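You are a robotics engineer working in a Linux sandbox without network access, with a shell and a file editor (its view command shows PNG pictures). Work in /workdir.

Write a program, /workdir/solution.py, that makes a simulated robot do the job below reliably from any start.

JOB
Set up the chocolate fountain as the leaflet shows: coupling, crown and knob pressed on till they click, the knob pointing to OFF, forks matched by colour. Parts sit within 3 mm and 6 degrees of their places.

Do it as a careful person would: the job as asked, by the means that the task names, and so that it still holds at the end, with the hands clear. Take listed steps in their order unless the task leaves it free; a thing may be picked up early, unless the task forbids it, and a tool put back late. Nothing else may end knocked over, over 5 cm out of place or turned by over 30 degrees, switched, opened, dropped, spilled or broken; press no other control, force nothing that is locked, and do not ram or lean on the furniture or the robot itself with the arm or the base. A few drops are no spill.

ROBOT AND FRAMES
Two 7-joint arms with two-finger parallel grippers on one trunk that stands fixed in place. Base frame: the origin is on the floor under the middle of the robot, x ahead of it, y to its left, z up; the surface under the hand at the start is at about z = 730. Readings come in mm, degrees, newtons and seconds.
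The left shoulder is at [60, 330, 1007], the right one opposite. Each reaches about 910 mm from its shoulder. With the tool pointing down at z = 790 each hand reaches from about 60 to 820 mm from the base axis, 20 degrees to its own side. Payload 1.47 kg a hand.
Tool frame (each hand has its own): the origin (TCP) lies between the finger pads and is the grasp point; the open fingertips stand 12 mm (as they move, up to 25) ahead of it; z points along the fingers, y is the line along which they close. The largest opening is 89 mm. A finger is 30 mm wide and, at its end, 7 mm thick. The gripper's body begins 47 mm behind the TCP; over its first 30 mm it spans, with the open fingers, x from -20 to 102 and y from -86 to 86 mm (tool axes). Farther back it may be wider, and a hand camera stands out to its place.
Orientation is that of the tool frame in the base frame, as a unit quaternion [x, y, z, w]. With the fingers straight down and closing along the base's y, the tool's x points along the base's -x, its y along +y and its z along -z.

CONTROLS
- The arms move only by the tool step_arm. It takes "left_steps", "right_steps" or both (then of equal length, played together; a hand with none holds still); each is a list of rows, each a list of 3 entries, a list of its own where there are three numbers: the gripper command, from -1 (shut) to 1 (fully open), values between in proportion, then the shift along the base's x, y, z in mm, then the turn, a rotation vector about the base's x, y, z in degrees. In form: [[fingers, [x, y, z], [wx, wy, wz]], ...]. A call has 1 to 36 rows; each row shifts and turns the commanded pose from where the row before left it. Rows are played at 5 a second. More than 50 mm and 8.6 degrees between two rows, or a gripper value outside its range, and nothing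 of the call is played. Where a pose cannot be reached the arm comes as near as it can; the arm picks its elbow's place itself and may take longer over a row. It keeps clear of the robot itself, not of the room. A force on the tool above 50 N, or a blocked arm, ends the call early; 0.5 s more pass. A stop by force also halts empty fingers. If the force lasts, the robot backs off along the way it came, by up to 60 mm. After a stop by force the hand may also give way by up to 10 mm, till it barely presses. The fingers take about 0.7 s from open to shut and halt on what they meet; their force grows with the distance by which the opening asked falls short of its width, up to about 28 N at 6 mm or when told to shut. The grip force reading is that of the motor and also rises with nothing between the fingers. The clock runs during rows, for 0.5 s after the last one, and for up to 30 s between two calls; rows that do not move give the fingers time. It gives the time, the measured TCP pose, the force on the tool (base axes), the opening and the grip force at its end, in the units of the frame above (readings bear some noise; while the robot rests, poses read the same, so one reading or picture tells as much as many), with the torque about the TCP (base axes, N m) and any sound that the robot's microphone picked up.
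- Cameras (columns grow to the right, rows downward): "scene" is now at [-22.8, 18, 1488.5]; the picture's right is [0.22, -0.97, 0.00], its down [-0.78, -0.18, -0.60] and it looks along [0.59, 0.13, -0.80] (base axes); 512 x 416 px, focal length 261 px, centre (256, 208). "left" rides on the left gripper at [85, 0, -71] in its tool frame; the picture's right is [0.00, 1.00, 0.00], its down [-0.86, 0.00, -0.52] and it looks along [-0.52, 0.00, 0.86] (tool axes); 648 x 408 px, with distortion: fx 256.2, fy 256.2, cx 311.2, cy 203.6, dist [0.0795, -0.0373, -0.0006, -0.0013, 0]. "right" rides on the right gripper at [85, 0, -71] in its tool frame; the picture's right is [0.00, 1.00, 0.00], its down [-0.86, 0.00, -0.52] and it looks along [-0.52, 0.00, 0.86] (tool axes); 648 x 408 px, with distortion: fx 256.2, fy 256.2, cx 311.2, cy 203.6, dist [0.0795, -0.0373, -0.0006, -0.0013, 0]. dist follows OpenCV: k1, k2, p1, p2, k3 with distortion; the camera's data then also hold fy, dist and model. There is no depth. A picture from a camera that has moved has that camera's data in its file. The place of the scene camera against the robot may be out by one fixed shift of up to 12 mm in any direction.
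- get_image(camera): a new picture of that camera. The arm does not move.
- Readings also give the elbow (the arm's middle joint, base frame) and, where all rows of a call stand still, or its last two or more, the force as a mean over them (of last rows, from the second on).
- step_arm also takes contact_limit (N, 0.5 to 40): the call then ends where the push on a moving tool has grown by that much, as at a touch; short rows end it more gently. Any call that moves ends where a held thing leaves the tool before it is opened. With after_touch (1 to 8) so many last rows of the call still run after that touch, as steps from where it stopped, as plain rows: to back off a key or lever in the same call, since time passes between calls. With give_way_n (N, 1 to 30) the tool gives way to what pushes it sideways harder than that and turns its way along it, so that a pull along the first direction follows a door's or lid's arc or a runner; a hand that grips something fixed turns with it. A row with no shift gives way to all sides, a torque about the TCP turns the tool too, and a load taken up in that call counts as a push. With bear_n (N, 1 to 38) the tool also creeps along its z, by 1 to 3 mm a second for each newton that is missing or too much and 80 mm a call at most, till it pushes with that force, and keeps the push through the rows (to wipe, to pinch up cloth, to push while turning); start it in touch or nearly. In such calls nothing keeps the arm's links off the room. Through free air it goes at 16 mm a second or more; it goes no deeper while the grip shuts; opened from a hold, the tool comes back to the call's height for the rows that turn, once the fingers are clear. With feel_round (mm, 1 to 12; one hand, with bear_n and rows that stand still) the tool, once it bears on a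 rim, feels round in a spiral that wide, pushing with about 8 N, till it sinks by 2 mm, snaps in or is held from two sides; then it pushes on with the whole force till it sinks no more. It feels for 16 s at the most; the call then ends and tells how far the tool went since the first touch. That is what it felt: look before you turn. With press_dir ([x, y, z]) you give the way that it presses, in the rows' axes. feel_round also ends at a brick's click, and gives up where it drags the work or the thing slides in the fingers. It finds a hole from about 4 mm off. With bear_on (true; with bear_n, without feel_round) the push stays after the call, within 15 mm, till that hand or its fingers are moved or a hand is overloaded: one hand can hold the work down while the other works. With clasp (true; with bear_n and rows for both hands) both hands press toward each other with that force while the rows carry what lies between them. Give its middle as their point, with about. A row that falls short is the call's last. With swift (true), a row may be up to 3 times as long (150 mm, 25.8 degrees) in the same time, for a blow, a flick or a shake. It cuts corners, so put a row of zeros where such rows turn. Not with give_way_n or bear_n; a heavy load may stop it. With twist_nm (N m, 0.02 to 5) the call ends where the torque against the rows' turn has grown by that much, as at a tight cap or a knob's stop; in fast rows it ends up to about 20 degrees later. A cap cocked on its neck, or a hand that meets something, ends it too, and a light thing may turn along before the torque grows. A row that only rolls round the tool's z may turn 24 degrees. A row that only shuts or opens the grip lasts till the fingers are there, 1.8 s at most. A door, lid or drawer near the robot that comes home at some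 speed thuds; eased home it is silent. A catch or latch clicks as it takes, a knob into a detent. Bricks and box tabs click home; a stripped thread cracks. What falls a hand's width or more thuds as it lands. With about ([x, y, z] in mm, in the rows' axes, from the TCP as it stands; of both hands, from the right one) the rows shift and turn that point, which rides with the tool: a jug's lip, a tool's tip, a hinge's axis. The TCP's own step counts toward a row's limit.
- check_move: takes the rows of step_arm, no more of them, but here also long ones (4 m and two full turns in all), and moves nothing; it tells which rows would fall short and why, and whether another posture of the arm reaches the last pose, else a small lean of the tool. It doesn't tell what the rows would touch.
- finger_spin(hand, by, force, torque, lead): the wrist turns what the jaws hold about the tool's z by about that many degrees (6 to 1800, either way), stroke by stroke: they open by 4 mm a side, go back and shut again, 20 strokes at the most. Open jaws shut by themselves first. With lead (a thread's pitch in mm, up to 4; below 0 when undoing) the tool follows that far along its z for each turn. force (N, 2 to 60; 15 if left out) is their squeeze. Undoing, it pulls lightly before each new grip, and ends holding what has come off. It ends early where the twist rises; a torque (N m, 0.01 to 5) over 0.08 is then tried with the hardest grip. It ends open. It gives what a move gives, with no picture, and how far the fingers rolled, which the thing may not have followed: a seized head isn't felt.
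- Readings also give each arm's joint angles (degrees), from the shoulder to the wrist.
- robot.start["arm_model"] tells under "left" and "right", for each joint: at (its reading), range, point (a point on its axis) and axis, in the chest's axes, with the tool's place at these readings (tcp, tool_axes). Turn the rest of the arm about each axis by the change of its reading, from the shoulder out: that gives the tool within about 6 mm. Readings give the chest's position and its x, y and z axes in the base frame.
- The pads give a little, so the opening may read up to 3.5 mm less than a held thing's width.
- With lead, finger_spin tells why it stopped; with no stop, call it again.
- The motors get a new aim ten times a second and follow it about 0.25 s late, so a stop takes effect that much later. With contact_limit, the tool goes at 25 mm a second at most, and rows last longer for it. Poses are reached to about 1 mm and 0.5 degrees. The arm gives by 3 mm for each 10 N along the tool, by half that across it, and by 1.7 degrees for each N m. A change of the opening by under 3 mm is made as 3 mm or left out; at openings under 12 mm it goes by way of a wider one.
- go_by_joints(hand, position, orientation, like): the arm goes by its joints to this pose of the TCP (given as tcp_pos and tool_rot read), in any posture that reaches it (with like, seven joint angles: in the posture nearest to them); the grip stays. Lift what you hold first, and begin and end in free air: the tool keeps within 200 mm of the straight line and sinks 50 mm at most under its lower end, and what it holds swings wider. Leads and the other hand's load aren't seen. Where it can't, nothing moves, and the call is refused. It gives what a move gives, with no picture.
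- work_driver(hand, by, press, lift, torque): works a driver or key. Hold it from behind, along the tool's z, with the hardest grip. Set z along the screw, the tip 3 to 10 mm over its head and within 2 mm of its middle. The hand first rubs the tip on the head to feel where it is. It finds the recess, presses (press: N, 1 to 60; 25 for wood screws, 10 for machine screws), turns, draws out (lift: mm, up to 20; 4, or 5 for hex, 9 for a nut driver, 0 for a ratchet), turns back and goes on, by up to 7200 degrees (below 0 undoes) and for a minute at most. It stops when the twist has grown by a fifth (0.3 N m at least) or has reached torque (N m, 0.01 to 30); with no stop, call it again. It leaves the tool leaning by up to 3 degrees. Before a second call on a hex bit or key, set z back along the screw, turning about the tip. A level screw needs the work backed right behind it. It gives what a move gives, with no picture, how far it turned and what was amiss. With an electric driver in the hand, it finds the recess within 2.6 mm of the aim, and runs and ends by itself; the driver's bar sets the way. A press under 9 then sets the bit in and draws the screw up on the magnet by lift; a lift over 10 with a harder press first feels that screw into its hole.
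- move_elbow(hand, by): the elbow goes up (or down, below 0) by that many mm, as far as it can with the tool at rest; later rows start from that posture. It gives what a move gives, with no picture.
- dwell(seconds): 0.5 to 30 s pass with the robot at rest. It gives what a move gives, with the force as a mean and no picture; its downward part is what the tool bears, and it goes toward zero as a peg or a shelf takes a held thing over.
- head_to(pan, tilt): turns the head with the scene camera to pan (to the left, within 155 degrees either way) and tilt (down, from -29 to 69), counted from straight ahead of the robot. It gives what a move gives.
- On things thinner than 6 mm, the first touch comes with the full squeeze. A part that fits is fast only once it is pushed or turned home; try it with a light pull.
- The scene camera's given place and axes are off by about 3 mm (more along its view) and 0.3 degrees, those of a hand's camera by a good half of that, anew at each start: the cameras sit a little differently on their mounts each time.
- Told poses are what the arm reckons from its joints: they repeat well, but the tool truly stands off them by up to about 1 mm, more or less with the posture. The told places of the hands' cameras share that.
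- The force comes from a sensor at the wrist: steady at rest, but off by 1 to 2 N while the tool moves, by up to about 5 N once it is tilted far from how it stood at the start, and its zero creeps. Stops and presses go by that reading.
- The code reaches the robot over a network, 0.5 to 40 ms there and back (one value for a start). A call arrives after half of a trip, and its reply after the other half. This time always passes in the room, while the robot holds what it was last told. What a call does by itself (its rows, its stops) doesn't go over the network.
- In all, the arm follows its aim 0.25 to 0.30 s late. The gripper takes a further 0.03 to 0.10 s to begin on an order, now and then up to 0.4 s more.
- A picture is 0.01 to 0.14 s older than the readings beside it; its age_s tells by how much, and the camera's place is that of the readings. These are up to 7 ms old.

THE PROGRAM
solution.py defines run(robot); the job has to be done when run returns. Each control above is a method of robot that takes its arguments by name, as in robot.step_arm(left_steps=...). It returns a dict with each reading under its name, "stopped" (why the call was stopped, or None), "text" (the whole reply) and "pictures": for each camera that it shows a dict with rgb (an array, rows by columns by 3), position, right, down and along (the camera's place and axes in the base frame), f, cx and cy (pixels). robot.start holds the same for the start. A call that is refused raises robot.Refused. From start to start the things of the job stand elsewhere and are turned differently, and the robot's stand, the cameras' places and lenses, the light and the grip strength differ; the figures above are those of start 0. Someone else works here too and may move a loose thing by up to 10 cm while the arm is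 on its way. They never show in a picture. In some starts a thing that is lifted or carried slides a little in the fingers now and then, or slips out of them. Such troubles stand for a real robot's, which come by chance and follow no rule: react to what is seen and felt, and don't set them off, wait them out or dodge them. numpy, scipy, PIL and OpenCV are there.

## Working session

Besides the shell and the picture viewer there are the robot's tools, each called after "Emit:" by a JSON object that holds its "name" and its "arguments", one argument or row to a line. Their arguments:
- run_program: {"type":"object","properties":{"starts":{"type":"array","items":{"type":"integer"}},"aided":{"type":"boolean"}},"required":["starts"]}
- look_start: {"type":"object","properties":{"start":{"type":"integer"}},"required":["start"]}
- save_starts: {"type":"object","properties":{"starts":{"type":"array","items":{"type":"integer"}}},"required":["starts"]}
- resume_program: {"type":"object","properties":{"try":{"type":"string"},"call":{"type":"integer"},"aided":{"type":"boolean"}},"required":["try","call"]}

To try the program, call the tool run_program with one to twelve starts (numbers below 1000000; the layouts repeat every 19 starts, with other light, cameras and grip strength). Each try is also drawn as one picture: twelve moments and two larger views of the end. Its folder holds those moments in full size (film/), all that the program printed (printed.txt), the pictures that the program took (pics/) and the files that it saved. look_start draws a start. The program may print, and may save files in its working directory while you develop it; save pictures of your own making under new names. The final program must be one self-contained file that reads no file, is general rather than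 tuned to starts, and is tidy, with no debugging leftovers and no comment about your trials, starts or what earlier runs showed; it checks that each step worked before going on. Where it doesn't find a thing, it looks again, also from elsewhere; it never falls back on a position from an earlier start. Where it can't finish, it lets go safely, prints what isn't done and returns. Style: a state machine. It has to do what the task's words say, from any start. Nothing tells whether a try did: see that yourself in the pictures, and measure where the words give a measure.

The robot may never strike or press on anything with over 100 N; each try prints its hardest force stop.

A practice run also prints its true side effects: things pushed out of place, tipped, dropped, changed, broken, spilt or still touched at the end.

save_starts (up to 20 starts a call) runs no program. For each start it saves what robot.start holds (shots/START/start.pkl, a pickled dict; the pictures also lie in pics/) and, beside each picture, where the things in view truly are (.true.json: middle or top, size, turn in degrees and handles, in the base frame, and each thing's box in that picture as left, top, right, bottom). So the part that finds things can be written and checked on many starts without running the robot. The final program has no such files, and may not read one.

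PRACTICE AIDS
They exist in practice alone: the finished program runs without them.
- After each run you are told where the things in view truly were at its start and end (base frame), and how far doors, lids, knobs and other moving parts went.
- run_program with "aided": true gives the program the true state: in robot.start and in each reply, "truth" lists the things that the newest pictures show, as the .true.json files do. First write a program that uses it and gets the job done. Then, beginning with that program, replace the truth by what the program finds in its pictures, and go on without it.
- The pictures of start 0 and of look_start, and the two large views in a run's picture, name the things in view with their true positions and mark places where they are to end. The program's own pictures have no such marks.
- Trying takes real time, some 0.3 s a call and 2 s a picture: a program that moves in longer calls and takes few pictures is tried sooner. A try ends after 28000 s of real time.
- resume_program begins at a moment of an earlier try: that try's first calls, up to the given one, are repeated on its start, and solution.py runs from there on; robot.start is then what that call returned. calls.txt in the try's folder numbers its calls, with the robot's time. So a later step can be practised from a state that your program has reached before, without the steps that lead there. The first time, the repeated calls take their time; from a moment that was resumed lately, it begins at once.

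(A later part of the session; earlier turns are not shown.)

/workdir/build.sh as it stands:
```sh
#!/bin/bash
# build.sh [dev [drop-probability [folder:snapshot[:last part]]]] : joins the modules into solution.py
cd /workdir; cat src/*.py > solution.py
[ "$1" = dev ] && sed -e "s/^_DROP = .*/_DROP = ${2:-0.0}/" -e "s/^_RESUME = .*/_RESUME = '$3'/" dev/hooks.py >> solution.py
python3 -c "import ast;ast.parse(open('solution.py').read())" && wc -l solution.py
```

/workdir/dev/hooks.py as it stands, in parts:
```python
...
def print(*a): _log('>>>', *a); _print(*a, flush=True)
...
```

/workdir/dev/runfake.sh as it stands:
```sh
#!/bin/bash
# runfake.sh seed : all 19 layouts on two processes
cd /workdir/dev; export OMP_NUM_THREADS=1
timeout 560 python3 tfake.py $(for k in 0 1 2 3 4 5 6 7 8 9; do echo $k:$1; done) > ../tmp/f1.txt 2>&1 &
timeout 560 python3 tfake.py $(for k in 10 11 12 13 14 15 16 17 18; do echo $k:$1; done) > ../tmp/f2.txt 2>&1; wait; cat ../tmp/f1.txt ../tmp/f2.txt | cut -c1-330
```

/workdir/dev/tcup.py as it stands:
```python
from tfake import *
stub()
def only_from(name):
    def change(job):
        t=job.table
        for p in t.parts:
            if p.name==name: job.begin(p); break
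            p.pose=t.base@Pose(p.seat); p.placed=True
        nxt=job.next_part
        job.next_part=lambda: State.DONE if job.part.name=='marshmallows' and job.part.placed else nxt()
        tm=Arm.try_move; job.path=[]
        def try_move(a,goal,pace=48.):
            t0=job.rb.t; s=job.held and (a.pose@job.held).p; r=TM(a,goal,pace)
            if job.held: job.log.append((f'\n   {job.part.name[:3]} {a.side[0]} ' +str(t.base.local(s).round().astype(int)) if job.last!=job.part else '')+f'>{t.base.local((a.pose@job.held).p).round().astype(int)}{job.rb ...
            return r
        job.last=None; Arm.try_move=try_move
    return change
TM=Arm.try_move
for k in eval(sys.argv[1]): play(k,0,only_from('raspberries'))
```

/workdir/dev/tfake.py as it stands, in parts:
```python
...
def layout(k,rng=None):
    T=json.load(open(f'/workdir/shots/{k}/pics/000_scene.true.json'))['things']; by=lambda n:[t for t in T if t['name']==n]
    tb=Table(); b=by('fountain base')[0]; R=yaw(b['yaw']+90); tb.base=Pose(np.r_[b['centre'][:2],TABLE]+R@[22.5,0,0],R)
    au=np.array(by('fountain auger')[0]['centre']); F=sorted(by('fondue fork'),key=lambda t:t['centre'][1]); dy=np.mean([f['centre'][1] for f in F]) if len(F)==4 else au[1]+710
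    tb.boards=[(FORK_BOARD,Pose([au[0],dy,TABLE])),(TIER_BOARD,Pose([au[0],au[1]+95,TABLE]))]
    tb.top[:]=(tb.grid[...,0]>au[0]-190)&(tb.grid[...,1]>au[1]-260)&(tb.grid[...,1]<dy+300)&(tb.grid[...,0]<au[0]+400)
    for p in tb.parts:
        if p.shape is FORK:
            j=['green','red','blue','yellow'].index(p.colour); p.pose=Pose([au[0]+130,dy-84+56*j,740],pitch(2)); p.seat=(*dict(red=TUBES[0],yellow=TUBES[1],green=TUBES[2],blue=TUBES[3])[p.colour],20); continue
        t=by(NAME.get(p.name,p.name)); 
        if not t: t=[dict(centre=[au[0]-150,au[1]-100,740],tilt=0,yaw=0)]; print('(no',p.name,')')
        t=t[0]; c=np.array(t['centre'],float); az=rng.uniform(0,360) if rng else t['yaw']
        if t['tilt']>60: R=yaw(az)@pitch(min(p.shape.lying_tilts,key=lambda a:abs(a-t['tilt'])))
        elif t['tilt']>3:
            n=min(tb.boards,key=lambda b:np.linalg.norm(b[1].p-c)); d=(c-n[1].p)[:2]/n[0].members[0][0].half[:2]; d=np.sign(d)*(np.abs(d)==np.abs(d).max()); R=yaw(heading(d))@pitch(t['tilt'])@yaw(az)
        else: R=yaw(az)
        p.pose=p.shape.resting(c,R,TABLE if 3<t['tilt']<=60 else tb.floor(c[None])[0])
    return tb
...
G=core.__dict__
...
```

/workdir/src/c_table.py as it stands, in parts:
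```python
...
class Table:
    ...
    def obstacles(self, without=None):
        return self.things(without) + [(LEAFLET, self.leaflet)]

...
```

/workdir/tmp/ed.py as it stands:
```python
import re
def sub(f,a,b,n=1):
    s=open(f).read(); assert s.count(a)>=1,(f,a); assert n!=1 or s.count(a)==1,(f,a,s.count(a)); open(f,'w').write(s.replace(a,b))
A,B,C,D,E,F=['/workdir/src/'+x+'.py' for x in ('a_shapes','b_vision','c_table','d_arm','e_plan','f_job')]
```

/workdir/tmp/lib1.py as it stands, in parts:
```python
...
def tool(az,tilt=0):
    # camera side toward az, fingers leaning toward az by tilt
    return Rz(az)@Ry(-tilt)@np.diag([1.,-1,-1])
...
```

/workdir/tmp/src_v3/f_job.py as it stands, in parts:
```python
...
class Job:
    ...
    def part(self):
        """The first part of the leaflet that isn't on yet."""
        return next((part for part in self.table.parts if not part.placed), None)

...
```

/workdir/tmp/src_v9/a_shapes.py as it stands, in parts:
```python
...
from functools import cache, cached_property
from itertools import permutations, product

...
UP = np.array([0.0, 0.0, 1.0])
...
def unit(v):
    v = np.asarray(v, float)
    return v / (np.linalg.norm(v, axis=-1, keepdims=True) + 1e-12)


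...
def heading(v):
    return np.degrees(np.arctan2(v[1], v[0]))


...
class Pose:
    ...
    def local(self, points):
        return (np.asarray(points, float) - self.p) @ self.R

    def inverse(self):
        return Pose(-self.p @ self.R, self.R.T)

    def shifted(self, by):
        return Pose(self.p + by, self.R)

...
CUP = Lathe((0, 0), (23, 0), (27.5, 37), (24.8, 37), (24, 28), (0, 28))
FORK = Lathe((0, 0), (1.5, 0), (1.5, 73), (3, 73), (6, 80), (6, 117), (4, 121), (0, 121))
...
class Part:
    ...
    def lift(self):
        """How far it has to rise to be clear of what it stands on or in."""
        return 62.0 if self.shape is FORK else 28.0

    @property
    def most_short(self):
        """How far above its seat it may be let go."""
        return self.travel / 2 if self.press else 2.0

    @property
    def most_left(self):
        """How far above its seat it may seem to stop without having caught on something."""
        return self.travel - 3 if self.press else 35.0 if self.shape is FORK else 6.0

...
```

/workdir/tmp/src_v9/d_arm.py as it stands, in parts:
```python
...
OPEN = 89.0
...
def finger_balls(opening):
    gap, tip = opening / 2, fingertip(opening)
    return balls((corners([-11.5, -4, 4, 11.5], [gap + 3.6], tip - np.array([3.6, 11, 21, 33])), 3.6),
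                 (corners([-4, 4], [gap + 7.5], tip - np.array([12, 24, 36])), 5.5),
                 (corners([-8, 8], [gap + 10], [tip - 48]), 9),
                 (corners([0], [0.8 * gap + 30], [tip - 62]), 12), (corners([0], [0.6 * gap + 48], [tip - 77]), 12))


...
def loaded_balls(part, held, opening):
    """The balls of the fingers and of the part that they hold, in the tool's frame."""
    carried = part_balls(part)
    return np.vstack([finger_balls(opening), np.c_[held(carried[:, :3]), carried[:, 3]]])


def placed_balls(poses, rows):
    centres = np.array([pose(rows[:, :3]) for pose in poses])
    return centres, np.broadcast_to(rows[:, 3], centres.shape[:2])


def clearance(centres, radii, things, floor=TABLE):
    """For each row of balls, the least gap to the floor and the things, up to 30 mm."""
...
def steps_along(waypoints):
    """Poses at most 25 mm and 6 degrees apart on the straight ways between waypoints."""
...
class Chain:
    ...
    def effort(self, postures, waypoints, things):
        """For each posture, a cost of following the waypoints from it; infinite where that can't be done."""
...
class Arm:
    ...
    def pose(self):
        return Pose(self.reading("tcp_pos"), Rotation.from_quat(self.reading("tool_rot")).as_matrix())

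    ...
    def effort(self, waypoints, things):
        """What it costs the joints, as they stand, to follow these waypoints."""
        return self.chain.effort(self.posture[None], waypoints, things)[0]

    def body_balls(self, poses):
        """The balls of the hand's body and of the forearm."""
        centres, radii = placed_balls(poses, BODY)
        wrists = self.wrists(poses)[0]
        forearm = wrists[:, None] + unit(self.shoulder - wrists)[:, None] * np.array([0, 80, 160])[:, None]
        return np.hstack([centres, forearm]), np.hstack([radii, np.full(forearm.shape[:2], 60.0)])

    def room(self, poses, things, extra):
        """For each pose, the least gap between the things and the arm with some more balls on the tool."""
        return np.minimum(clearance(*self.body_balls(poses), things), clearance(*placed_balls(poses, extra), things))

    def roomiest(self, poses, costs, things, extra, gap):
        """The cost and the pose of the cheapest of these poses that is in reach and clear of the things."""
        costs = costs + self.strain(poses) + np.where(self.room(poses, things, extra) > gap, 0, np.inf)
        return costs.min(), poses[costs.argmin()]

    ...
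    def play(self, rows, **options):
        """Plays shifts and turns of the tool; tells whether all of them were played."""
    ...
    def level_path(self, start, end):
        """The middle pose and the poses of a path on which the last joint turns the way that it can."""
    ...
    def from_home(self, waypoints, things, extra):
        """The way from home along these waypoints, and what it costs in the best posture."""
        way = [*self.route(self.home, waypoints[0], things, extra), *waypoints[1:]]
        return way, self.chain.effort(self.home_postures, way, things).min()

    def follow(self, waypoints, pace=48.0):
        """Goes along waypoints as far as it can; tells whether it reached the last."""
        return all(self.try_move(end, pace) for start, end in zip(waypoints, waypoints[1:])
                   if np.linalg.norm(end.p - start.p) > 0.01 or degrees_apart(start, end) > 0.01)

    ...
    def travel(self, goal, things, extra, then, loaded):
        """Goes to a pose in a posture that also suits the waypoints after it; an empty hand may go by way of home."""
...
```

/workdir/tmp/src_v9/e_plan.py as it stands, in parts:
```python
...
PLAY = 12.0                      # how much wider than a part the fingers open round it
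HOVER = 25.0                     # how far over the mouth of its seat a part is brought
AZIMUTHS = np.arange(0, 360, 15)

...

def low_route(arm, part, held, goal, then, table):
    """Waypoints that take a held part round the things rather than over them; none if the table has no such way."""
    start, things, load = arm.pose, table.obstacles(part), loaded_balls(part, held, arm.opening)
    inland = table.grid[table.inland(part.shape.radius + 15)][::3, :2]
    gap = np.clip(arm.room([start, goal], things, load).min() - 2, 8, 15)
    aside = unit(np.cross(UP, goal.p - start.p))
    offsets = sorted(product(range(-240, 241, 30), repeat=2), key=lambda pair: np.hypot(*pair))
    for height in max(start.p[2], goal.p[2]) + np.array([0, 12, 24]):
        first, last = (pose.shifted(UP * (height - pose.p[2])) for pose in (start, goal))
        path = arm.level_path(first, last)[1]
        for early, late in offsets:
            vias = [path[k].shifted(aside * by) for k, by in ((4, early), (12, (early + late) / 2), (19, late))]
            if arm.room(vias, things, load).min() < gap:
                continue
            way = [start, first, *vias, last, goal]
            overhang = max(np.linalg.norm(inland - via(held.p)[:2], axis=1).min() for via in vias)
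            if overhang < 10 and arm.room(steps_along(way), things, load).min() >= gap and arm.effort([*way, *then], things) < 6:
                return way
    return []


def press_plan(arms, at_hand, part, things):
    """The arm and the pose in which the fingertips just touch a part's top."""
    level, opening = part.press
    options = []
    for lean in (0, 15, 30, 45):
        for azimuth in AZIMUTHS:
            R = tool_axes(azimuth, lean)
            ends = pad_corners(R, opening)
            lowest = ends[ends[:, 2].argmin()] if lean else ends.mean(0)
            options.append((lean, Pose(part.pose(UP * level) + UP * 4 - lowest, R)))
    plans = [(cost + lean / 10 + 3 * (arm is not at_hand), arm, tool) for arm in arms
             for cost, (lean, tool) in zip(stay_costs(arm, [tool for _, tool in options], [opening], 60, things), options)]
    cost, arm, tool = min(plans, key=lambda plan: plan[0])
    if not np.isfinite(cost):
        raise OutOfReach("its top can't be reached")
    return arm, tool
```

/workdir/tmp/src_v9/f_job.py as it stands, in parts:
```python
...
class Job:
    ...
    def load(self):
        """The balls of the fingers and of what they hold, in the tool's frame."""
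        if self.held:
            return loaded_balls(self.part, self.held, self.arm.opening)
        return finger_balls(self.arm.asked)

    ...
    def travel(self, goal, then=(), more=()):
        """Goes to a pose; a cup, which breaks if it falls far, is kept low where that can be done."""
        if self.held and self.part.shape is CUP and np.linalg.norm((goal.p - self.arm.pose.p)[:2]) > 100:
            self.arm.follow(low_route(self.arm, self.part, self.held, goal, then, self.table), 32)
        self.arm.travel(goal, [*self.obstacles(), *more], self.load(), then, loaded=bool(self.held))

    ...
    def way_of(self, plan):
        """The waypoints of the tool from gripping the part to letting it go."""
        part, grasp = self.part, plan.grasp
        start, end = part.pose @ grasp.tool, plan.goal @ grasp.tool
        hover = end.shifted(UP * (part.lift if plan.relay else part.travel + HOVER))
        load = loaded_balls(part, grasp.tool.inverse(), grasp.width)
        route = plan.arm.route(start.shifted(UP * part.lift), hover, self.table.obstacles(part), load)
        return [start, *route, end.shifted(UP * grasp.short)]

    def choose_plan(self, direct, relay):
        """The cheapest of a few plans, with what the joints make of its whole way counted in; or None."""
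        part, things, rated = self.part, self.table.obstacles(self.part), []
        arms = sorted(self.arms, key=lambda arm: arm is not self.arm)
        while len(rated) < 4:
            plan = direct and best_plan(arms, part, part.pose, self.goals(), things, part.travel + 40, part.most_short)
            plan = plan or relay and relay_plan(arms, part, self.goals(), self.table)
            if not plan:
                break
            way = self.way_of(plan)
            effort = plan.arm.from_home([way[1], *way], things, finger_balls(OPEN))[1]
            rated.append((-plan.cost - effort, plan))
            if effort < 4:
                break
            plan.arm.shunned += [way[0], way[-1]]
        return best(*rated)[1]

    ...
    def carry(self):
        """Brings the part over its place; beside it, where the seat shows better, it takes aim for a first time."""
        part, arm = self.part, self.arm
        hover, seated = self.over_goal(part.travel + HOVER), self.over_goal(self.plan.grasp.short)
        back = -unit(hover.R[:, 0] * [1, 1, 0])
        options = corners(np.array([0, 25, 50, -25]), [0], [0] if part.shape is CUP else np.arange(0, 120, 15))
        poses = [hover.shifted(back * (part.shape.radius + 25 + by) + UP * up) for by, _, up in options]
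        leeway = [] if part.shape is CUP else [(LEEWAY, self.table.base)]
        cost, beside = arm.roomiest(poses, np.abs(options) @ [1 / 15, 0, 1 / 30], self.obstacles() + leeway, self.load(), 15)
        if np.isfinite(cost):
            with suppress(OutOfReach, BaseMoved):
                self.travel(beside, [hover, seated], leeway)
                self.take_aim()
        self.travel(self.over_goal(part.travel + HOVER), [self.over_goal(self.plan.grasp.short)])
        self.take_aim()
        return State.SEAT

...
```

```bash
cd /workdir/tmp && grep -n "HOVER" ../src/*.py && python3 - <<'EOF'
from ed import *
sub(A,'''        """How far it has to rise to be clear of what it stands on or in."""
        return 62.0 if self.shape is FORK else 28.0
''','''        """How far it has to rise to be clear of what it stands on or in."""
        return 62.0 if self.shape is FORK else self.headroom + 3

    @property
    def headroom(self):
        """How far over the mouth of its seat it is brought; a cup breaks if it falls far."""
        return 12.0 if self.shape is CUP else 25.0

    @property
    def hover(self):
        return self.travel + self.headroom
''')
sub(E,'''HOVER = 25.0                     # how far over the mouth of its seat a part is brought
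''','')
s=open(F).read().replace('part.travel + HOVER','part.hover'); open(F,'w').write(s)
sub(F,'''        """Goes to a pose; a cup, which breaks if it falls far, is kept low where that can be done."""
        if self.held and self.part.shape is CUP and np.linalg.norm((goal.p - self.arm.pose.p)[:2]) > 100:
            self.arm.follow(low_route(self.arm, self.part, self.held, goal, then, self.table), 32)
''','''        """Goes to a pose; a cup is carried gently, and low where that can be done."""
        if self.held and self.part.shape is CUP and np.linalg.norm((goal.p - self.arm.pose.p)[:2]) > 30:
            self.arm.follow(low_route(self.arm, self.part, self.held, goal, then, self.table), 24)
''')
sub(F,'''        cost, beside = arm.roomiest(poses, np.abs(options) @ [1 / 15, 0, 1 / 30], self.obstacles() + leeway, self.load(), 15)
''','''        costs = np.abs(options) @ [1 / 15, 0, 1 / 30]
        cost, beside = arm.roomiest(poses, costs, self.obstacles() + leeway, self.load(), 0.6 * part.headroom)
''')
sub(E,'''np.array([0, 12, 24])''','''np.array([0, 8, 24])''')
sub(E,'''    gap = np.clip(arm.room([start, goal], things, load).min() - 2, 8, 15)
''','''    gap = np.clip(arm.room([start, goal], things, load).min() - 1, 6, 9)
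''')
EOF
cd ../dev; export OMP_NUM_THREADS=1; (timeout 560 python3 tcup.py "range(10)" > ../tmp/s1.txt 2>&1 &) ; timeout 560 python3 tcup.py "range(10,19)" > ../tmp/s2.txt 2>&1; sleep 20; cat ../tmp/s1.txt ../tmp/s2.txt | sed -e 's/  */ /g' -e 's/\[ /[/g' -e 's/ >/>/g' | cut -c1-260
```

```text
../src/e_plan.py:4:HOVER = 25.0                     # how far over the mouth of its seat a part is brought
../src/f_job.py:121:        hover = end.shifted(UP * (part.lift if plan.relay else part.travel + HOVER))
../src/f_job.py:313:        hover, seated = self.over_goal(part.travel + HOVER), self.over_goal(self.plan.grasp.short)
../src/f_job.py:323:        self.travel(self.over_goal(part.travel + HOVER), [self.over_goal(self.plan.grasp.short)])
../src/f_job.py:330:        height, force = part.travel + HOVER - 5, 4
0 0 118s sw6 short1 gap18@raspberries real4 
 ras l [-192 431 7]>[-192 431 22]1s>[-192 431 34]1s>[-179 373 34]2s>[-155 274 33]2s>[-129 174 32]2s>[-114 117 32]2s>[-104 116 32]1s>[-88 115 32]1s>[-71 114 32]1s>[-62 113 32]1s>[-62 113 27]1s 
 mar r [-217 176 6]>[-217 176 21]1s>[-217 176 34]1s>[-191 114 33]2s>[-160 0 32]2s>[-128 -115 32]2s>[-75 -164 32]2s>[-73 -155 32]1s>[-68 -139 32]1s>[-64 -123 32]1s>[-62 -113 32]1s>[-62 -113 27]1s <Not done: green fork, blue fork, yellow fork, red fork>
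1 0 99s sw3 short0 gap19@raspberries real6 
 ras l [-59 410 10]>[-59 410 25]1s>[-59 410 32]1s>[-69 359 32]2s>[-86 268 32]2s>[-103 178 32]2s>[-112 127 32]2s>[-103 124 32]1s>[-87 120 32]1s>[-71 116 32]1s>[-62 113 32]1s>[-62 113 27]1s 
 mar l [173 433 6]>[173 433 21]1s>[173 433 231]3s>[-114 -121 229]6s>[-114 -121 32]2s>[-104 -119 32]1s>[-88 -117 32]1s>[-71 -115 32]1s>[-62 -113 32]1s>[-62 -113 27]1s <Not done: green fork, blue fork, yellow fork, red fork>
2 0 106s sw7 short0 gap23@raspberries real3 
 ras l [-59 466 0]>[-59 466 15]1s>[-59 466 32]1s>[-69 402 32]2s>[-87 289 32]2s>[-104 177 32]2s>[-114 113 32]2s>[-105 113 32]1s>[-88 113 32]1s>[-71 113 32]1s>[-62 113 32]1s>[-62 113 27]1s 
 mar r [-191 205 8]>[-191 205 23]1s>[-191 205 35]1s>[-175 141 34]2s>[-160 24 33]2s>[-145 -93 32]2s>[-100 -149 32]2s>[-93 -143 32]1s>[-81 -131 32]1s>[-69 -120 32]1s>[-62 -113 32]1s>[-62 -113 27]1s <Not done: green fork, blue fork, yellow fork, red fork>
3 0 110s sw6 short0 gap26@raspberries real5 
 ras l [-172 422 10]>[-172 422 25]1s>[-172 422 32]1s>[-161 368 32]2s>[-142 274 32]2s>[-123 180 32]2s>[-112 127 32]2s>[-103 124 32]1s>[-87 120 32]1s>[-71 116 32]1s>[-62 113 32]1s>[-62 113 27]1s 
 mar r [-250 254 0]>[-250 254 15]1s>[-250 254 60]1s>[-88 -159 60]5s>[-88 -159 32]1s>[-83 -150 32]1s>[-75 -136 32]1s>[-66 -122 32]1s>[-62 -113 32]1s>[-62 -113 27]1s <Not done: green fork, blue fork, yellow fork, red fork>
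4 0 90s sw4 short0 gap24@raspberries real11 
 ras l [67 474 0]>[67 474 15]1s>[67 474 32]1s>[44 418 32]2s>[3 320 32]2s>[-38 222 32]2s>[-62 166 32]2s>[-62 156 32]1s>[-62 140 32]1s>[-62 123 32]1s>[-62 113 32]1s>[-62 113 27]1s 
 mar l [-123 389 9]>[-123 389 24]1s>[-123 389 189]2s>[-62 -113 187]6s>[-62 -113 32]2s>[-62 -113 27]1s <Not done: green fork, blue fork, yellow fork, red fork>
5 0 100s sw6 short0 gap23@marshmallows real6 
 ras l [-198 426 6]>[-198 426 21]1s>[-198 426 33]1s>[-153 384 33]2s>[-138 288 32]2s>[-124 192 32]2s>[-107 140 32]2s>[-99 135 32]1s>[-84 126 32]1s>[-70 118 32]1s>[-62 113 32]1s>[-62 113 27]1s 
 mar l [-91 427 10]>[-91 427 25]1s>[-91 427 220]2s>[-62 -113 220]6s>[-62 -113 32]2s>[-62 -113 27]1s <Not done: green fork, blue fork, yellow fork, red fork>
6 0 112s sw6 short0 gap30@raspberries real5 
 ras l [51 464 0]>[51 464 15]1s>[51 464 75]1s>[-112 127 75]4s>[-112 127 32]1s>[-103 124 32]1s>[-87 120 32]1s>[-71 116 32]1s>[-62 113 32]1s>[-62 113 27]1s 
 mar r [-218 268 6]>[-218 268 21]1s>[-218 268 34]1s>[-194 190 33]2s>[-166 49 32]2s>[-138 -92 32]2s>[-85 -160 32]2s>[-81 -152 32]1s>[-74 -137 32]1s>[-66 -122 32]1s>[-62 -113 32]1s>[-62 -113 27]1s <Not done: green fork, blue fork, yellow fork, red fork>
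7 0 113s sw6 short0 gap20@raspberries real4 
 ras l [-153 336 10]>[-153 336 25]1s>[-153 336 32]1s>[-141 304 32]1s>[-121 247 32]2s>[-100 191 32]2s>[-88 159 32]1s>[-83 150 32]1s>[-75 136 32]1s>[-66 122 32]1s>[-62 113 32]1s>[-62 113 27]1s 
 mar l [5 442 6]>[5 442 21]1s>[5 442 41]1s>[-75 353 41]2s>[-128 179 40]3s>[-181 5 40]3s>[-114 -115 40]2s>[-114 -115 32]1s>[-105 -115 32]1s>[-88 -114 32]1s>[-71 -114 32]1s>[-62 -113 32]1s>[-62 -113 27]1s <Not done: green fork, blue fork, yellow fork, red fork>
8 0 108s sw5 short0 gap14@raspberries real6 
 ras l [117 402 0]>[117 402 15]1s>[117 402 165]2s>[-112 127 165]4s>[-112 127 32]2s>[-103 124 32]1s>[-87 120 32]1s>[-71 116 32]1s>[-62 113 32]1s>[-62 113 27]1s 
 mar r [-239 148 6]>[-239 148 21]1s>[-239 148 33]1s>[-209 91 33]2s>[-155 -9 32]2s>[-102 -108 32]2s>[-72 -165 32]2s>[-70 -155 32]1s>[-67 -139 32]1s>[-63 -123 32]1s>[-62 -113 32]1s>[-62 -113 27]1s <Not done: green fork, blue fork, yellow fork, red fork>
9 0 143s sw4 short0 gap22@marshmallows real10 yel:l0PARK 
 yel l [26 395 10]>[26 395 72]2s>[26 395 162]2s>[-18 122 162]3s>[-18 122 97]1s>[12 130 97]1s>[12 130 92]1s 
 ras l [90 398 0]>[90 398 15]1s>[90 398 165]2s>[-107 140 165]4s>[-107 140 32]2s>[-99 135 32]1s>[-84 126 32]1s>[-70 118 32]1s>[-62 113 32]1s>[-62 113 27]1s 
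 mar l [-262 256 6]>[-262 256 21]1s>[-262 256 34]1s>[-235 190 33]2s>[-188 74 33]2s>[-141 -44 32]2s>[-114 -111 32]2s>[-105 -112 32]1s>[-88 -112 32]1s>[-71 -113 32]1s>[-62 -113 32]1s>[-62 -113 27]1s <Not done: green fork, blue fork, yellow fork, red fork>
10 0 132s sw8 short0 gap26@raspberries real5 
 ras l [-158 417 10]>[-158 417 25]1s>[-158 417 32]1s>[-119 372 32]2s>[-118 281 32]2s>[-116 190 32]2s>[-107 140 32]2s>[-99 135 32]1s>[-84 126 32]1s>[-70 118 32]1s>[-62 113 32]1s>[-62 113 27]1s 
 mar r [-177 331 6]>[-177 331 21]1s>[-177 331 58]1s>[-161 242 57]2s>[-148 83 57]3s>[-135 -75 56]3s>[-89 -158 56]2s>[-89 -158 32]1s>[-84 -150 32]1s>[-76 -136 32]1s>[-67 -121 32]1s>[-62 -113 32]1s>[-62 -113 27]1s <Not done: green fork, blue fork, yellow fork, re
11 0 113s sw6 short0 gap23@marshmallows real4 
 ras l [107 464 0]>[107 464 15]1s>[107 464 32]1s>[43 422 32]2s>[-12 310 32]2s>[-68 199 32]2s>[-107 140 32]2s>[-99 135 32]1s>[-84 126 32]1s>[-70 118 32]1s>[-62 113 32]1s>[-62 113 27]1s 
 mar l [-65 458 0]>[-65 458 15]1s>[-65 458 56]1s>[-103 357 56]2s>[-119 175 56]3s>[-135 -7 56]3s>[-114 -113 56]2s>[-114 -113 32]1s>[-105 -113 32]1s>[-88 -113 32]1s>[-71 -113 32]1s>[-62 -113 32]1s>[-62 -113 27]1s <Not done: green fork, blue fork, yellow fork, re
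12 0 80s sw3 short0 gap22@raspberries real5 
 ras l [-15 471 0]>[-15 471 15]1s>[-15 471 60]1s>[-114 113 60]4s>[-114 113 32]1s>[-105 113 32]1s>[-88 113 32]1s>[-71 113 32]1s>[-62 113 32]1s>[-62 113 27]1s 
 mar l [-166 212 10]>[-166 212 25]1s>[-166 212 32]1s>[-156 151 32]2s>[-154 40 32]2s>[-152 -70 32]2s>[-112 -127 32]2s>[-103 -124 32]1s>[-87 -120 32]1s>[-71 -116 32]1s>[-62 -113 32]1s>[-62 -113 27]1s <Not done: green fork, blue fork, yellow fork, red fork>
13 0 97s sw6 short1 gap23@marshmallows real7 
 ras l [31 417 10]>[31 417 25]1s>[31 417 32]1s>[-23 375 32]2s>[-55 272 32]2s>[-88 169 32]2s>[-114 113 32]2s>[-105 113 32]1s>[-88 113 32]1s>[-71 113 32]1s>[-62 113 32]1s>[-62 113 27]1s 
 mar l [-197 352 0]>[-197 352 15]1s>[-197 352 150]2s>[-62 -113 150]5s>[-62 -113 32]2s>[-62 -113 27]1s <Not done: green fork, blue fork, yellow fork, red fork>
14 0 81s sw3 short0 gap19@marshmallows real3 
 ras l [-43 428 10]>[-43 428 25]1s>[-43 428 32]1s>[-56 371 32]2s>[-79 270 32]2s>[-101 170 32]2s>[-114 113 32]2s>[-105 113 32]1s>[-88 113 32]1s>[-71 113 32]1s>[-62 113 32]1s>[-62 113 27]1s 
 mar l [-199 250 10]>[-199 250 25]1s>[-199 250 32]1s>[-183 181 32]2s>[-170 58 32]2s>[-157 -65 32]2s>[-112 -127 32]2s>[-103 -124 32]1s>[-87 -120 32]1s>[-71 -116 32]1s>[-62 -113 32]1s>[-62 -113 27]1s <Not done: green fork, blue fork, yellow fork, red fork>
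15 0 114s sw6 short0 gap28@raspberries real6 
 ras l [-32 456 0]>[-32 456 15]1s>[-32 456 45]1s>[-75 164 45]4s>[-75 164 32]1s>[-73 155 32]1s>[-68 139 32]1s>[-64 123 32]1s>[-62 113 32]1s>[-62 113 27]1s 
 mar r [-185 237 7]>[-185 237 22]1s>[-185 237 34]1s>[-166 164 33]2s>[-162 28 33]2s>[-158 -107 32]2s>[-81 -162 32]2s>[-78 -153 32]1s>[-71 -138 32]1s>[-65 -122 32]1s>[-62 -113 32]1s>[-62 -113 27]1s <Not done: green fork, blue fork, yellow fork, red fork>
16 0 104s sw5 short1 gap19@raspberries real6 
 ras l [-194 449 0]>[-194 449 15]1s>[-194 449 45]1s>[-112 127 45]4s>[-112 127 32]1s>[-103 124 32]1s>[-87 120 32]1s>[-71 116 32]1s>[-62 113 32]1s>[-62 113 27]1s 
 mar r [-249 255 10]>[-249 255 25]1s>[-249 255 35]1s>[-220 179 34]2s>[-169 47 33]2s>[-119 -83 32]2s>[-90 -157 32]2s>[-85 -149 32]1s>[-76 -135 32]1s>[-67 -121 32]1s>[-62 -113 32]1s>[-62 -113 27]1s <Not done: green fork, blue fork, yellow fork, red fork>
17 0 108s sw6 short1 gap19@raspberries real5 
 ras l [-109 288 10]>[-109 288 25]1s>[-109 288 32]1s>[-110 258 32]1s>[-111 207 32]2s>[-112 156 32]2s>[-112 127 32]1s>[-103 124 32]1s>[-87 120 32]1s>[-71 116 32]1s>[-62 113 32]1s>[-62 113 27]1s 
 mar l [48 414 10]>[48 414 25]1s>[48 414 56]1s>[-96 353 56]3s>[-119 177 56]3s>[-142 0 56]3s>[-114 -113 56]2s>[-114 -113 32]1s>[-105 -113 32]1s>[-88 -113 32]1s>[-71 -113 32]1s>[-62 -113 32]1s>[-62 -113 27]1s <Not done: green fork, blue fork, yellow fork, red fo
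18 0 141s sw7 short0 gap17@raspberries real10 
 ras l [-153 374 10]>[-153 374 25]1s>[-153 374 32]1s>[-81 361 32]2s>[-80 282 32]2s>[-78 204 32]2s>[-62 166 32]1s>[-62 156 32]1s>[-62 140 32]1s>[-62 123 32]1s>[-62 113 32]1s>[-62 113 27]1s 
 mar r [-147 296 10]>[-147 296 25]1s>[-147 296 56]1s>[-134 212 56]2s>[-141 62 56]3s>[-147 -89 56]3s>[-75 -164 56]2s>[-75 -164 32]1s>[-73 -155 32]1s>[-68 -139 32]1s>[-64 -123 32]1s>[-62 -113 32]1s>[-62 -113 27]1s <Not done: green fork, blue fork, yellow fork, r
```

```bash
cd /workdir/tmp && python3 - <<'EOF'
from ed import *
sub(E,'''    gap = np.clip(arm.room([start, goal], things, load).min() - 1, 6, 9)
    aside = unit(np.cross(UP, goal.p - start.p))
    offsets = sorted(product(range(-240, 241, 30), repeat=2), key=lambda pair: np.hypot(*pair))
''','''    aside, gap = unit(np.cross(UP, goal.p - start.p)), 0.7 * part.headroom
    offsets = sorted(product(range(-330, 331, 30), repeat=2), key=lambda pair: np.hypot(*pair))
''')
sub(E,'''            if overhang < 10 and arm.room(steps_along(way), things, load).min() >= gap and arm.effort([*way, *then], things) < 6:
                return way
''','''            clear = overhang < 10 and arm.room(steps_along(way[1:-1]), things, load).min() >= gap
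            if clear and arm.effort([*way, *then], things) < 6:
                return way
''')
EOF
cd ../dev; cat > cupsum.sh <<'EOF'
export OMP_NUM_THREADS=1; (timeout 560 python3 tcup.py "range(10)" > ../tmp/s1.txt 2>&1 &) ; timeout 560 python3 tcup.py "range(10,19)" > ../tmp/s2.txt 2>&1; while pgrep -f tcup.py >/dev/null; do sleep 1; done
cat ../tmp/s1.txt ../tmp/s2.txt | python3 -c "
import sys,re
for l in sys.stdin:
    if l.startswith('   '):
        P=[list(map(int,m.split())) for m in re.findall(r'\[([-\d ]+)\]',l)]; print('  ',l.split()[0],l.split()[1],P[0],'max',max(p[2] for p in P),re.findall(r'<[^N].*?>',l) or '',end='')
    else: print('\n'+l.strip()[:60].ljust(50),end='')
"
EOF
bash cupsum.sh
```

```text
0 0 118s sw6 short1 gap18@raspberries real4          ras l [-192, 431, 7] max 34    mar r [-217, 176, 6] max 34 
1 0 99s sw3 short0 gap19@raspberries real7           ras l [-59, 410, 10] max 32    mar l [173, 433, 6] max 231 
2 0 106s sw7 short0 gap23@raspberries real3          ras l [-59, 466, 0] max 32    mar r [-191, 205, 8] max 35 
3 0 113s sw6 short0 gap26@raspberries real3          ras l [-172, 422, 10] max 32    mar r [-250, 254, 0] max 32 
4 0 90s sw4 short0 gap24@raspberries real12          ras l [67, 474, 0] max 32    mar l [-123, 389, 9] max 189 
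5 0 100s sw6 short0 gap23@marshmallows real9         ras l [-198, 426, 6] max 33    mar l [-91, 427, 10] max 220 
6 0 115s sw6 short0 gap30@raspberries real3          ras l [51, 464, 0] max 32    mar r [-218, 268, 6] max 34 
7 0 110s sw6 short0 gap20@raspberries real4          ras l [-153, 336, 10] max 32    mar l [5, 442, 6] max 33 
8 0 108s sw5 short0 gap14@raspberries real8          ras l [117, 402, 0] max 165    mar r [-239, 148, 6] max 33 
9 0 143s sw4 short0 gap22@marshmallows real12 yel:l0PARK   yel l [26, 395, 10] max 162    ras l [90, 398, 0] max 165    mar l [-262, 256, 6] max 34 
10 0 132s sw8 short0 gap26@raspberries real7         ras l [-158, 417, 10] max 32    mar r [-177, 331, 6] max 58 
11 0 113s sw6 short0 gap23@marshmallows real5        ras l [107, 464, 0] max 32    mar l [-65, 458, 0] max 56 
12 0 83s sw3 short0 gap22@raspberries real3          ras l [-15, 471, 0] max 32    mar l [-166, 212, 10] max 32 
13 0 97s sw6 short1 gap23@marshmallows real9         ras l [31, 417, 10] max 32    mar l [-197, 352, 0] max 150 
14 0 81s sw3 short0 gap19@marshmallows real3         ras l [-43, 428, 10] max 32    mar l [-199, 250, 10] max 32 
15 0 116s sw6 short0 gap28@raspberries real4         ras l [-32, 456, 0] max 32    mar r [-185, 237, 7] max 34 
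16 0 106s sw5 short1 gap19@raspberries real4         ras l [-194, 449, 0] max 32    mar r [-249, 255, 10] max 35 
17 0 108s sw6 short1 gap19@raspberries real6         ras l [-109, 288, 10] max 32    mar l [48, 414, 10] max 56 
18 0 141s sw7 short0 gap17@raspberries real11        ras l [-153, 374, 10] max 32    mar r [-147, 296, 10] max 56 
```

```bash
cd /workdir/dev && cat > t1.py <<'EOF'
import sys; sys.argv=['x','[]']
exec(open('tcup.py').read())
def lr(arm, part, held, goal, then, table):
    start, things, load = arm.pose, table.obstacles(part), loaded_balls(part, held, arm.opening)
    if np.linalg.norm(start.p-goal.p)<120: return LR(arm,part,held,goal,then,table)
    r=LR(arm,part,held,goal,then,table)
    if r and r[1].p[2]<max(start.p[2],goal.p[2])+10: return r
    inland = table.grid[table.inland(part.shape.radius + 15)][::3, :2]
    aside, gap = unit(np.cross(UP, goal.p - start.p)), 0.7 * part.headroom
    offsets = sorted(product(range(-330, 331, 30), repeat=2), key=lambda pair: np.hypot(*pair))
    height=max(start.p[2], goal.p[2]); first, last = (pose.shifted(UP * (height - pose.p[2])) for pose in (start, goal)); path = arm.level_path(first, last)[1]
    rows=[]
    for early, late in offsets:
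        vias = [path[k].shifted(aside * by) for k, by in ((4, early), (12, (early + late) / 2), (19, late))]
        way = [start, first, *vias, last, goal]
        overhang = max(np.linalg.norm(inland - via(held.p)[:2], axis=1).min() for via in vias)
        if overhang>=10: continue
        st=steps_along(way[1:-1]); room=arm.room(st, things, load); k=room.argmin()
        rows.append((room.min(),early,late,k,len(st),st[k],way))
    rows.sort(key=lambda r:-r[0])
    print('  >>',part.name,arm.side,'base',table.base.p.round(),'edge',(inland[:,0].min()-table.base.p[0]).round(),'az',round(heading(start.R[:,0])),round(heading(goal.R[:,0])),'lean',round(np.degrees(np.arcsin(start.R[2,0]))))
    for r_,e,l,k,n,P,way in rows[:2]:
        names=[(next((p.name for p in table.parts if p.pose is pose),'fix'),round(min(clearance(*arm.body_balls([P]),[(s,pose)],-1e9)[0],99)),round(clearance(*placed_balls([P],load),[(s,pose)],-1e9)[0])) for s,pose in things]
        print('     room',round(r_,1),e,l,k,n,table.base.local(P(held.p)).round(),[x for x in names if min(x[1:])<10],'effort',round(arm.effort([*way,*then],things),1))
    return r
import builtins
LR=G['low_route']; G['low_route']=lr
for k in (1,4,5,8,9,13,10,11,17,18):
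    job_log=play(k,0,only_from('raspberries'))
EOF
OMP_NUM_THREADS=1 timeout 550 python3 t1.py | grep -v "^   [rmy]" | cut -c1-220
```

```text
  >> marshmallows left base [528. 113. 730.] edge -126.0 az 48 14 lean 9
     room -5.0 0 210 29 36 [  30. -117.   32.] [('fix', 30, -3), ('basin', 18, -4), ('large tier', 30, 5), ('middle tier', 22, -5)] effort 1.1
     room -5.0 -30 210 29 36 [  30. -117.   32.] [('fix', 30, -3), ('basin', 18, -4), ('large tier', 30, 5), ('middle tier', 22, -5)] effort 1.0
1 0 99s sw3 short0 gap19@raspberries real10 
  >> marshmallows left base [484. 159. 730.] edge -130.0 az 30 -80 lean 10
     room 0.2 0 -60 16 24 [-131.   13.   32.] [('knob', 30, 0)] effort 2.7
     room -3.0 30 -60 12 24 [-112.  108.   32.] [('fix', 30, 8), ('raspberries', 30, -3)] effort 2.3
4 0 90s sw4 short0 gap24@raspberries real14 
  >> marshmallows left base [667.  54. 730.] edge -165.0 az 8 -1 lean 30
     room 10.0 0 -60 23 24 [-114. -113.   32.] [] effort inf
     room 10.0 -30 -60 24 25 [-114. -113.   32.] [] effort inf
  >> marshmallows left base [667.  54. 730.] edge -165.0 az 8 -1 lean 30
     room 10.0 0 -90 24 27 [-93. -82.  32.] [] effort inf
     room 10.0 -30 -90 23 26 [-93. -82.  32.] [] effort inf
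5 0 100s sw6 short0 gap23@marshmallows real14 
  >> raspberries left base [552. 117. 730.] edge -198.0 az -39 -21 lean 10
     room -9.5 -300 0 3 33 [ 55. 435.  32.] [('fix', 30, -7), ('yellow fork', -5, -10)] effort 0.0
     room -9.5 -300 -30 3 33 [ 55. 435.  32.] [('fix', 30, -7), ('yellow fork', -5, -10)] effort 0.0
8 0 108s sw5 short0 gap14@raspberries real11 
  >> raspberries left base [656. 165. 730.] edge -202.0 az -42 -37 lean 37
     room -13.4 120 -150 10 28 [ 52. 278.  32.] [('fix', 30, -13), ('green fork', 30, 9), ('blue fork', -13, 4), ('red fork', 2, 12)] effort 2.3
     room -14.0 90 150 16 23 [ 26. 102.  32.] [('fix', 30, -4), ('basin', 17, -7), ('yellow fork', -14, 6)] effort 1.7
9 0 143s sw4 short0 gap22@marshmallows real13 yel:l0PARK 
  >> marshmallows left base [593.  72. 730.] edge -139.0 az -62 -3 lean 30
     room -4.5 30 0 17 23 [-131.   -7.   32.] [('fix', 30, 7), ('knob', 30, -4)] effort inf
     room -6.2 60 0 18 24 [-129.   -7.   32.] [('fix', 30, 5), ('knob', 30, -6)] effort inf
  >> marshmallows left base [593.  72. 730.] edge -139.0 az -62 -3 lean 30
     room 6.8 30 -60 16 24 [-144.    1.   32.] [('knob', 30, 7)] effort inf
     room 2.8 60 -60 17 25 [-140.    2.   32.] [('knob', 30, 3)] effort inf
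13 0 97s sw6 short1 gap23@marshmallows real13 
  >> marshmallows right base [545.  56. 730.] edge -143.0 az 85 56 lean 33
     room 5.5 0 -30 15 23 [-140.   -7.   32.] [('knob', 30, 6)] effort 1.2
     room -0.5 30 -30 15 23 [-134.   -6.   32.] [('knob', 30, 0)] effort 1.2
10 0 132s sw8 short0 gap26@raspberries real8 
  >> marshmallows left base [583. 124. 730.] edge -129.0 az 6 -3 lean 30
     room 1.5 -60 -30 20 27 [-135.   16.   32.] [('knob', 30, 2)] effort inf
     room 0.0 -30 -30 20 27 [-133.   16.   32.] [('knob', 30, 0)] effort inf
11 0 113s sw6 short0 gap23@marshmallows real7 
  >> marshmallows left base [534. 168. 730.] edge -132.0 az 14 1 lean 30
     room 6.0 -120 -60 24 29 [-136.  -23.   32.] [('knob', 30, 6)] effort inf
     room 6.0 -150 -60 25 30 [-136.  -23.   32.] [('knob', 30, 6)] effort inf
17 0 108s sw6 short1 gap19@raspberries real8 
  >> marshmallows right base [452. 169. 730.] edge -150.0 az 103 75 lean 52
     room -2.5 0 -60 11 24 [-141.   62.   32.] [('basin', 14, -2)] effort 1.4
     room -11.2 30 -60 12 24 [-129.   42.   32.] [('basin', 5, -11), ('large tier', 25, 1)] effort 1.4
18 0 141s sw7 short0 gap17@raspberries real13 
```

```bash
cd /workdir/tmp && cp -r ../src src_v10 && python3 - <<'EOF'
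from ed import *
s=open(E).read(); a=s.index('def low_route('); b=s.index('def press_plan(')
s=s[:a]+'''def low_routes(arm, part, held, width, start, goal, table):
    """The few lowest and straightest ways that take a held part round the things rather than over them."""
    things, load = table.obstacles(part), loaded_balls(part, held, width)
    inland, aside = table.grid[table.inland(15)][::3, :2], unit(np.cross(UP, goal.p - start.p))
    offsets = sorted(product(range(-270, 271, 30), repeat=2), key=lambda pair: np.hypot(*pair))

    def ways_at(height):
        first, last = (pose.shifted(UP * (height - pose.p[2])) for pose in (start, goal))
        path = arm.level_path(first, last)[1]
        for early, late in offsets:
            vias = [path[k].shifted(aside * by) for k, by in ((4, early), (12, (early + late) / 2), (19, late))]
            overhang = max(np.linalg.norm(inland - via(held.p)[:2], axis=1).min() for via in vias)
            if overhang < 10 and all(arm.room(poses, things, load).min() > 0.7 * part.headroom
                                     for poses in (vias, steps_along([first, *vias, last]))):
                yield [start, first, *vias, last, goal]

    return (way for rise in (0, 10) for way in islice(ways_at(max(start.p[2], goal.p[2]) + rise), 8))


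'''+s[b:]
s=s.replace('''            if overhang < 10 and all(arm.room(poses, things, load).min() > 0.7 * part.headroom
                                     for poses in (vias, steps_along([first, *vias, last]))):
                yield''','''            if overhang < 10 and roomy(vias) and roomy(steps_along([first, *vias, last])):
                yield''').replace('''    def ways_at(height):''','''    def roomy(poses):
        return arm.room(poses, things, load).min() > 0.7 * part.headroom

    def ways_at(height):''')
open(E,'w').write(s)
sub(A,'from itertools import permutations, product','from itertools import islice, permutations, product')
sub(F,'''        if self.held and self.part.shape is CUP and np.linalg.norm((goal.p - self.arm.pose.p)[:2]) > 30:
            self.arm.follow(low_route(self.arm, self.part, self.held, goal, then, self.table), 24)
        self.arm.travel(goal, [*self.obstacles(), *more], self.load(), then, loaded=bool(self.held))
''','''        arm, things = self.arm, [*self.obstacles(), *more]
        if self.held and self.part.shape is CUP and np.linalg.norm((goal.p - arm.pose.p)[:2]) > 30:
            ways = low_routes(arm, self.part, self.held, arm.opening, arm.pose, goal, self.table)
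            arm.follow(next((way for way in ways if arm.effort([*way, *then], things) < 8), []), 24)
        arm.travel(goal, things, self.load(), then, loaded=bool(self.held))
''')
sub(F,'''        part, grasp = self.part, plan.grasp
        start, end = part.pose @ grasp.tool, plan.goal @ grasp.tool
        hover = end.shifted(UP * (part.lift if plan.relay else part.hover))
        load = loaded_balls(part, grasp.tool.inverse(), grasp.width)
        route = plan.arm.route(start.shifted(UP * part.lift), hover, self.table.obstacles(part), load)
        return [start, *route, end.shifted(UP * grasp.short)]
''','''        arm, part, grasp, things = plan.arm, self.part, plan.grasp, self.table.obstacles(self.part)
        start, end, held = part.pose @ grasp.tool, plan.goal @ grasp.tool, grasp.tool.inverse()
        lifted, hover = start.shifted(UP * part.lift), end.shifted(UP * (part.lift if plan.relay else part.hover))
        ways = low_routes(arm, part, held, grasp.width, lifted, hover, self.table) if part.shape is CUP else []
        route = next((way for way in ways if arm.from_home(way, things, finger_balls(OPEN))[1] < 4), None)
        route = route or arm.route(lifted, hover, things, loaded_balls(part, held, grasp.width))
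        return [start, *route, end.shifted(UP * grasp.short)]
''')
sub(F,'''            effort = plan.arm.from_home([way[1], *way], things, finger_balls(OPEN))[1]
''','''            effort = plan.arm.from_home([way[1], *way], things, finger_balls(OPEN))[1]
            effort += 5 * (part.shape is CUP and way[2].p[2] > way[-1].p[2] + part.hover + 12)
''')
EOF
cd ../dev; sed -i 's/au\[0\]-190/au[0]-212/' tfake.py; bash cupsum.sh
```

```text
0 0 118s sw6 short0 gap18@raspberries real4          ras l [-192, 431, 7] max 34    mar r [-217, 176, 6] max 34 
1 0 119s sw7 short0 gap14@marshmallows real39        ras l [-59, 410, 10] max 32    mar l [173, 433, 6] max 231 
2 0 106s sw7 short0 gap23@raspberries real3          ras l [-59, 466, 0] max 32    mar r [-191, 205, 8] max 35 
3 0 112s sw6 short0 gap26@raspberries real3          ras l [-172, 422, 10] max 32    mar r [-250, 254, 0] max 32 
4 0 86s sw3 short0 gap24@raspberries real11          ras l [67, 474, 0] max 32    mar l [-123, 389, 9] max 34 
5 0 111s sw7 short0 gap23@marshmallows real3         ras l [-198, 426, 6] max 33    mar l [-91, 427, 10] max 32 
6 0 110s sw5 short1 gap30@raspberries real3          ras l [51, 464, 0] max 32    mar r [-218, 268, 6] max 34 
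7 0 111s sw6 short1 gap20@raspberries real5          ras l [-153, 336, 10] max 32    mar l [5, 442, 6] max 33 
8 0 115s sw5 short0 gap13@raspberries real43         ras l [117, 402, 0] max 165    mar r [-239, 148, 6] max 33 
9 0 147s sw6 short0 gap21@raspberries real41 yel:l0PARK   yel l [26, 395, 10] max 162    ras l [90, 398, 0] max 165    mar l [-262, 256, 6] max 34 
10 0 126s sw7 short0 gap26@raspberries real4         ras l [-158, 417, 10] max 32    mar r [-177, 331, 6] max 34 
11 0 96s sw4 short1 gap23@marshmallows real3         ras l [107, 464, 0] max 32    mar l [-65, 458, 0] max 32 
12 0 83s sw3 short0 gap22@raspberries real3          ras l [-15, 471, 0] max 32    mar l [-166, 212, 10] max 32 
13 0 90s sw4 short0 gap23@marshmallows real3         ras l [31, 417, 10] max 32    mar l [-197, 352, 0] max 32 
14 0 81s sw3 short0 gap15@marshmallows real3         ras l [-43, 428, 10] max 32    mar l [-199, 250, 10] max 32 
15 0 95s sw4 short0 gap28@raspberries real4          ras l [-32, 456, 0] max 32    mar r [-185, 237, 7] max 34 
16 0 106s sw5 short1 gap19@raspberries real4         ras l [-194, 449, 0] max 32    mar r [-249, 255, 10] max 35 
17 0 99s sw6 short0 gap19@raspberries real5          ras l [-109, 288, 10] max 32    mar l [48, 414, 10] max 32 
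18 0 140s sw7 short0 gap17@raspberries real10        ras l [-153, 374, 10] max 32    mar r [-147, 296, 10] max 32 
```

```bash
cd /workdir/tmp && python3 - <<'EOF'
from ed import *
sub(F,'''            effort += 5 * (part.shape is CUP and way[2].p[2] > way[-1].p[2] + part.hover + 12)
''','')
EOF
cd ../dev; bash cupsum.sh
```

```text
0 0 118s sw6 short0 gap18@raspberries real4          ras l [-192, 431, 7] max 34    mar r [-217, 176, 6] max 34 
1 0 99s sw3 short0 gap19@raspberries real13          ras l [-59, 410, 10] max 32    mar l [173, 433, 6] max 231 
2 0 106s sw7 short0 gap23@raspberries real3          ras l [-59, 466, 0] max 32    mar r [-191, 205, 8] max 35 
3 0 112s sw6 short0 gap26@raspberries real3          ras l [-172, 422, 10] max 32    mar r [-250, 254, 0] max 32 
4 0 86s sw3 short0 gap24@raspberries real10          ras l [67, 474, 0] max 32    mar l [-123, 389, 9] max 34 
5 0 111s sw7 short0 gap23@marshmallows real3         ras l [-198, 426, 6] max 33    mar l [-91, 427, 10] max 32 
6 0 110s sw5 short1 gap30@raspberries real3          ras l [51, 464, 0] max 32    mar r [-218, 268, 6] max 34 
7 0 111s sw6 short1 gap20@raspberries real4          ras l [-153, 336, 10] max 32    mar l [5, 442, 6] max 33 
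8 0 108s sw5 short0 gap14@raspberries real14         ras l [117, 402, 0] max 165    mar r [-239, 148, 6] max 33 
9 0 137s sw4 short0 gap22@marshmallows real18 yel:l0PARK   yel l [26, 395, 10] max 162    ras l [90, 398, 0] max 165    mar l [-262, 256, 6] max 34 
10 0 126s sw7 short0 gap26@raspberries real4         ras l [-158, 417, 10] max 32    mar r [-177, 331, 6] max 34 
11 0 96s sw4 short1 gap23@marshmallows real3         ras l [107, 464, 0] max 32    mar l [-65, 458, 0] max 32 
12 0 83s sw3 short0 gap22@raspberries real3          ras l [-15, 471, 0] max 32    mar l [-166, 212, 10] max 32 
13 0 90s sw4 short0 gap23@marshmallows real3         ras l [31, 417, 10] max 32    mar l [-197, 352, 0] max 32 
14 0 81s sw3 short0 gap15@marshmallows real2         ras l [-43, 428, 10] max 32    mar l [-199, 250, 10] max 32 
15 0 95s sw4 short0 gap28@raspberries real4          ras l [-32, 456, 0] max 32    mar r [-185, 237, 7] max 34 
16 0 106s sw5 short1 gap19@raspberries real4         ras l [-194, 449, 0] max 32    mar r [-249, 255, 10] max 35 
17 0 99s sw6 short0 gap19@raspberries real5          ras l [-109, 288, 10] max 32    mar l [48, 414, 10] max 32 
18 0 140s sw7 short0 gap17@raspberries real10        ras l [-153, 374, 10] max 32    mar r [-147, 296, 10] max 32 
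```

```bash
cd /workdir && ./build.sh && awk '{ if (length($0) > 125) print FILENAME": "FNR": "length($0) }' solution.py | head -30; python3 - <<'EOF'
import ast,re,collections
s=open('/workdir/solution.py').read(); t=ast.parse(s)
names=collections.Counter(re.findall(r'[A-Za-z_]\w*',s))
for n in ast.walk(t):
    if isinstance(n,(ast.FunctionDef,ast.ClassDef)) and names[n.name]<2: print('unused def',n.name)
    if isinstance(n,ast.Name) and isinstance(n.ctx,ast.Store) and names[n.id]<2: print('unused name',n.id)
    if isinstance(n,ast.Attribute) and isinstance(n.ctx,ast.Store) and names[n.attr]<2: print('unused attr',n.attr)
    if isinstance(n,(ast.Import,ast.ImportFrom)):
        for a in n.names:
            if names[a.asname or a.name]<2: print('unused import',a.name)
    if isinstance(n,ast.FunctionDef):
        loads={x.id for x in ast.walk(n) if isinstance(x,ast.Name) and isinstance(x.ctx,ast.Load)}
        for x in ast.walk(n):
            if isinstance(x,ast.Name) and isinstance(x.ctx,ast.Store) and x.id not in loads and x.id!='_': print('unused local',n.name,x.id)
        for a in n.args.args:
            if a.arg not in loads and a.arg!='self': print('unused arg',n.name,a.arg)
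print([w for w in ('open(','truth','pickle','trial','start 0','debug','TODO') if w in s])
EOF
cd dev && bash runfake.sh 0
```

```text
2240 solution.py
solution.py: 926: 126
solution.py: 934: 130
solution.py: 935: 128
solution.py: 981: 127
solution.py: 1132: 128
solution.py: 2220: 126
unused def __call__
unused def __matmul__
unused arg distance points
unused arg edges eye
unused def pick
unused def carry
unused def dial
unused def check
unused name FINE
['open(']
0 0 661s sw18 short0 gap18@large tier real23 cou:r9 OK
1 0 620s sw10 short0 gap13@coupling real33 cou:l10 OK
2 0 625s sw15 short0 gap13@coupling real19 cou:l9 OK
3 0 649s sw15 short0 gap18@large tier real21 cou:l10 OK
4 0 721s sw16 short0 gap11@coupling real34 cou:l25* cou:r12 OK
5 0 652s sw16 short1 gap18@large tier real18 cou:r10 OK
6 0 648s sw17 short0 gap13@coupling real20 cou:l9 OK
7 0 624s sw10 short1 gap18@large tier real22 cou:l15 OK
8 0 678s sw18 short0 gap14@raspberries real37 cou:r10 OK
9 0 661s sw13 short1 gap18@large tier real36 cou:l9 yel:l0PARK OK
10 0 673s sw18 short1 gap12@coupling real23 cou:l13 OK
11 0 672s sw19 short0 gap18@large tier real20 cou:r10 OK
12 0 616s sw8 short0 gap17@tower real21 cou:l12 OK
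13 0 666s sw17 short0 gap18@large tier real21 cou:r10 OK
14 0 664s sw14 short2 gap14@tower real30 cou:r9 tow:r13* OK
15 0 665s sw19 short0 gap13@coupling real23 cou:l9 OK
16 0 758s sw24 short0 gap11@coupling real28 cou:l26* cou:r12 OK
17 0 713s sw18 short5 gap11@coupling real30 cou:r21* cou:r16 OK
18 0 706s sw18 short2 gap17@raspberries real35 cou:r14 OK
```

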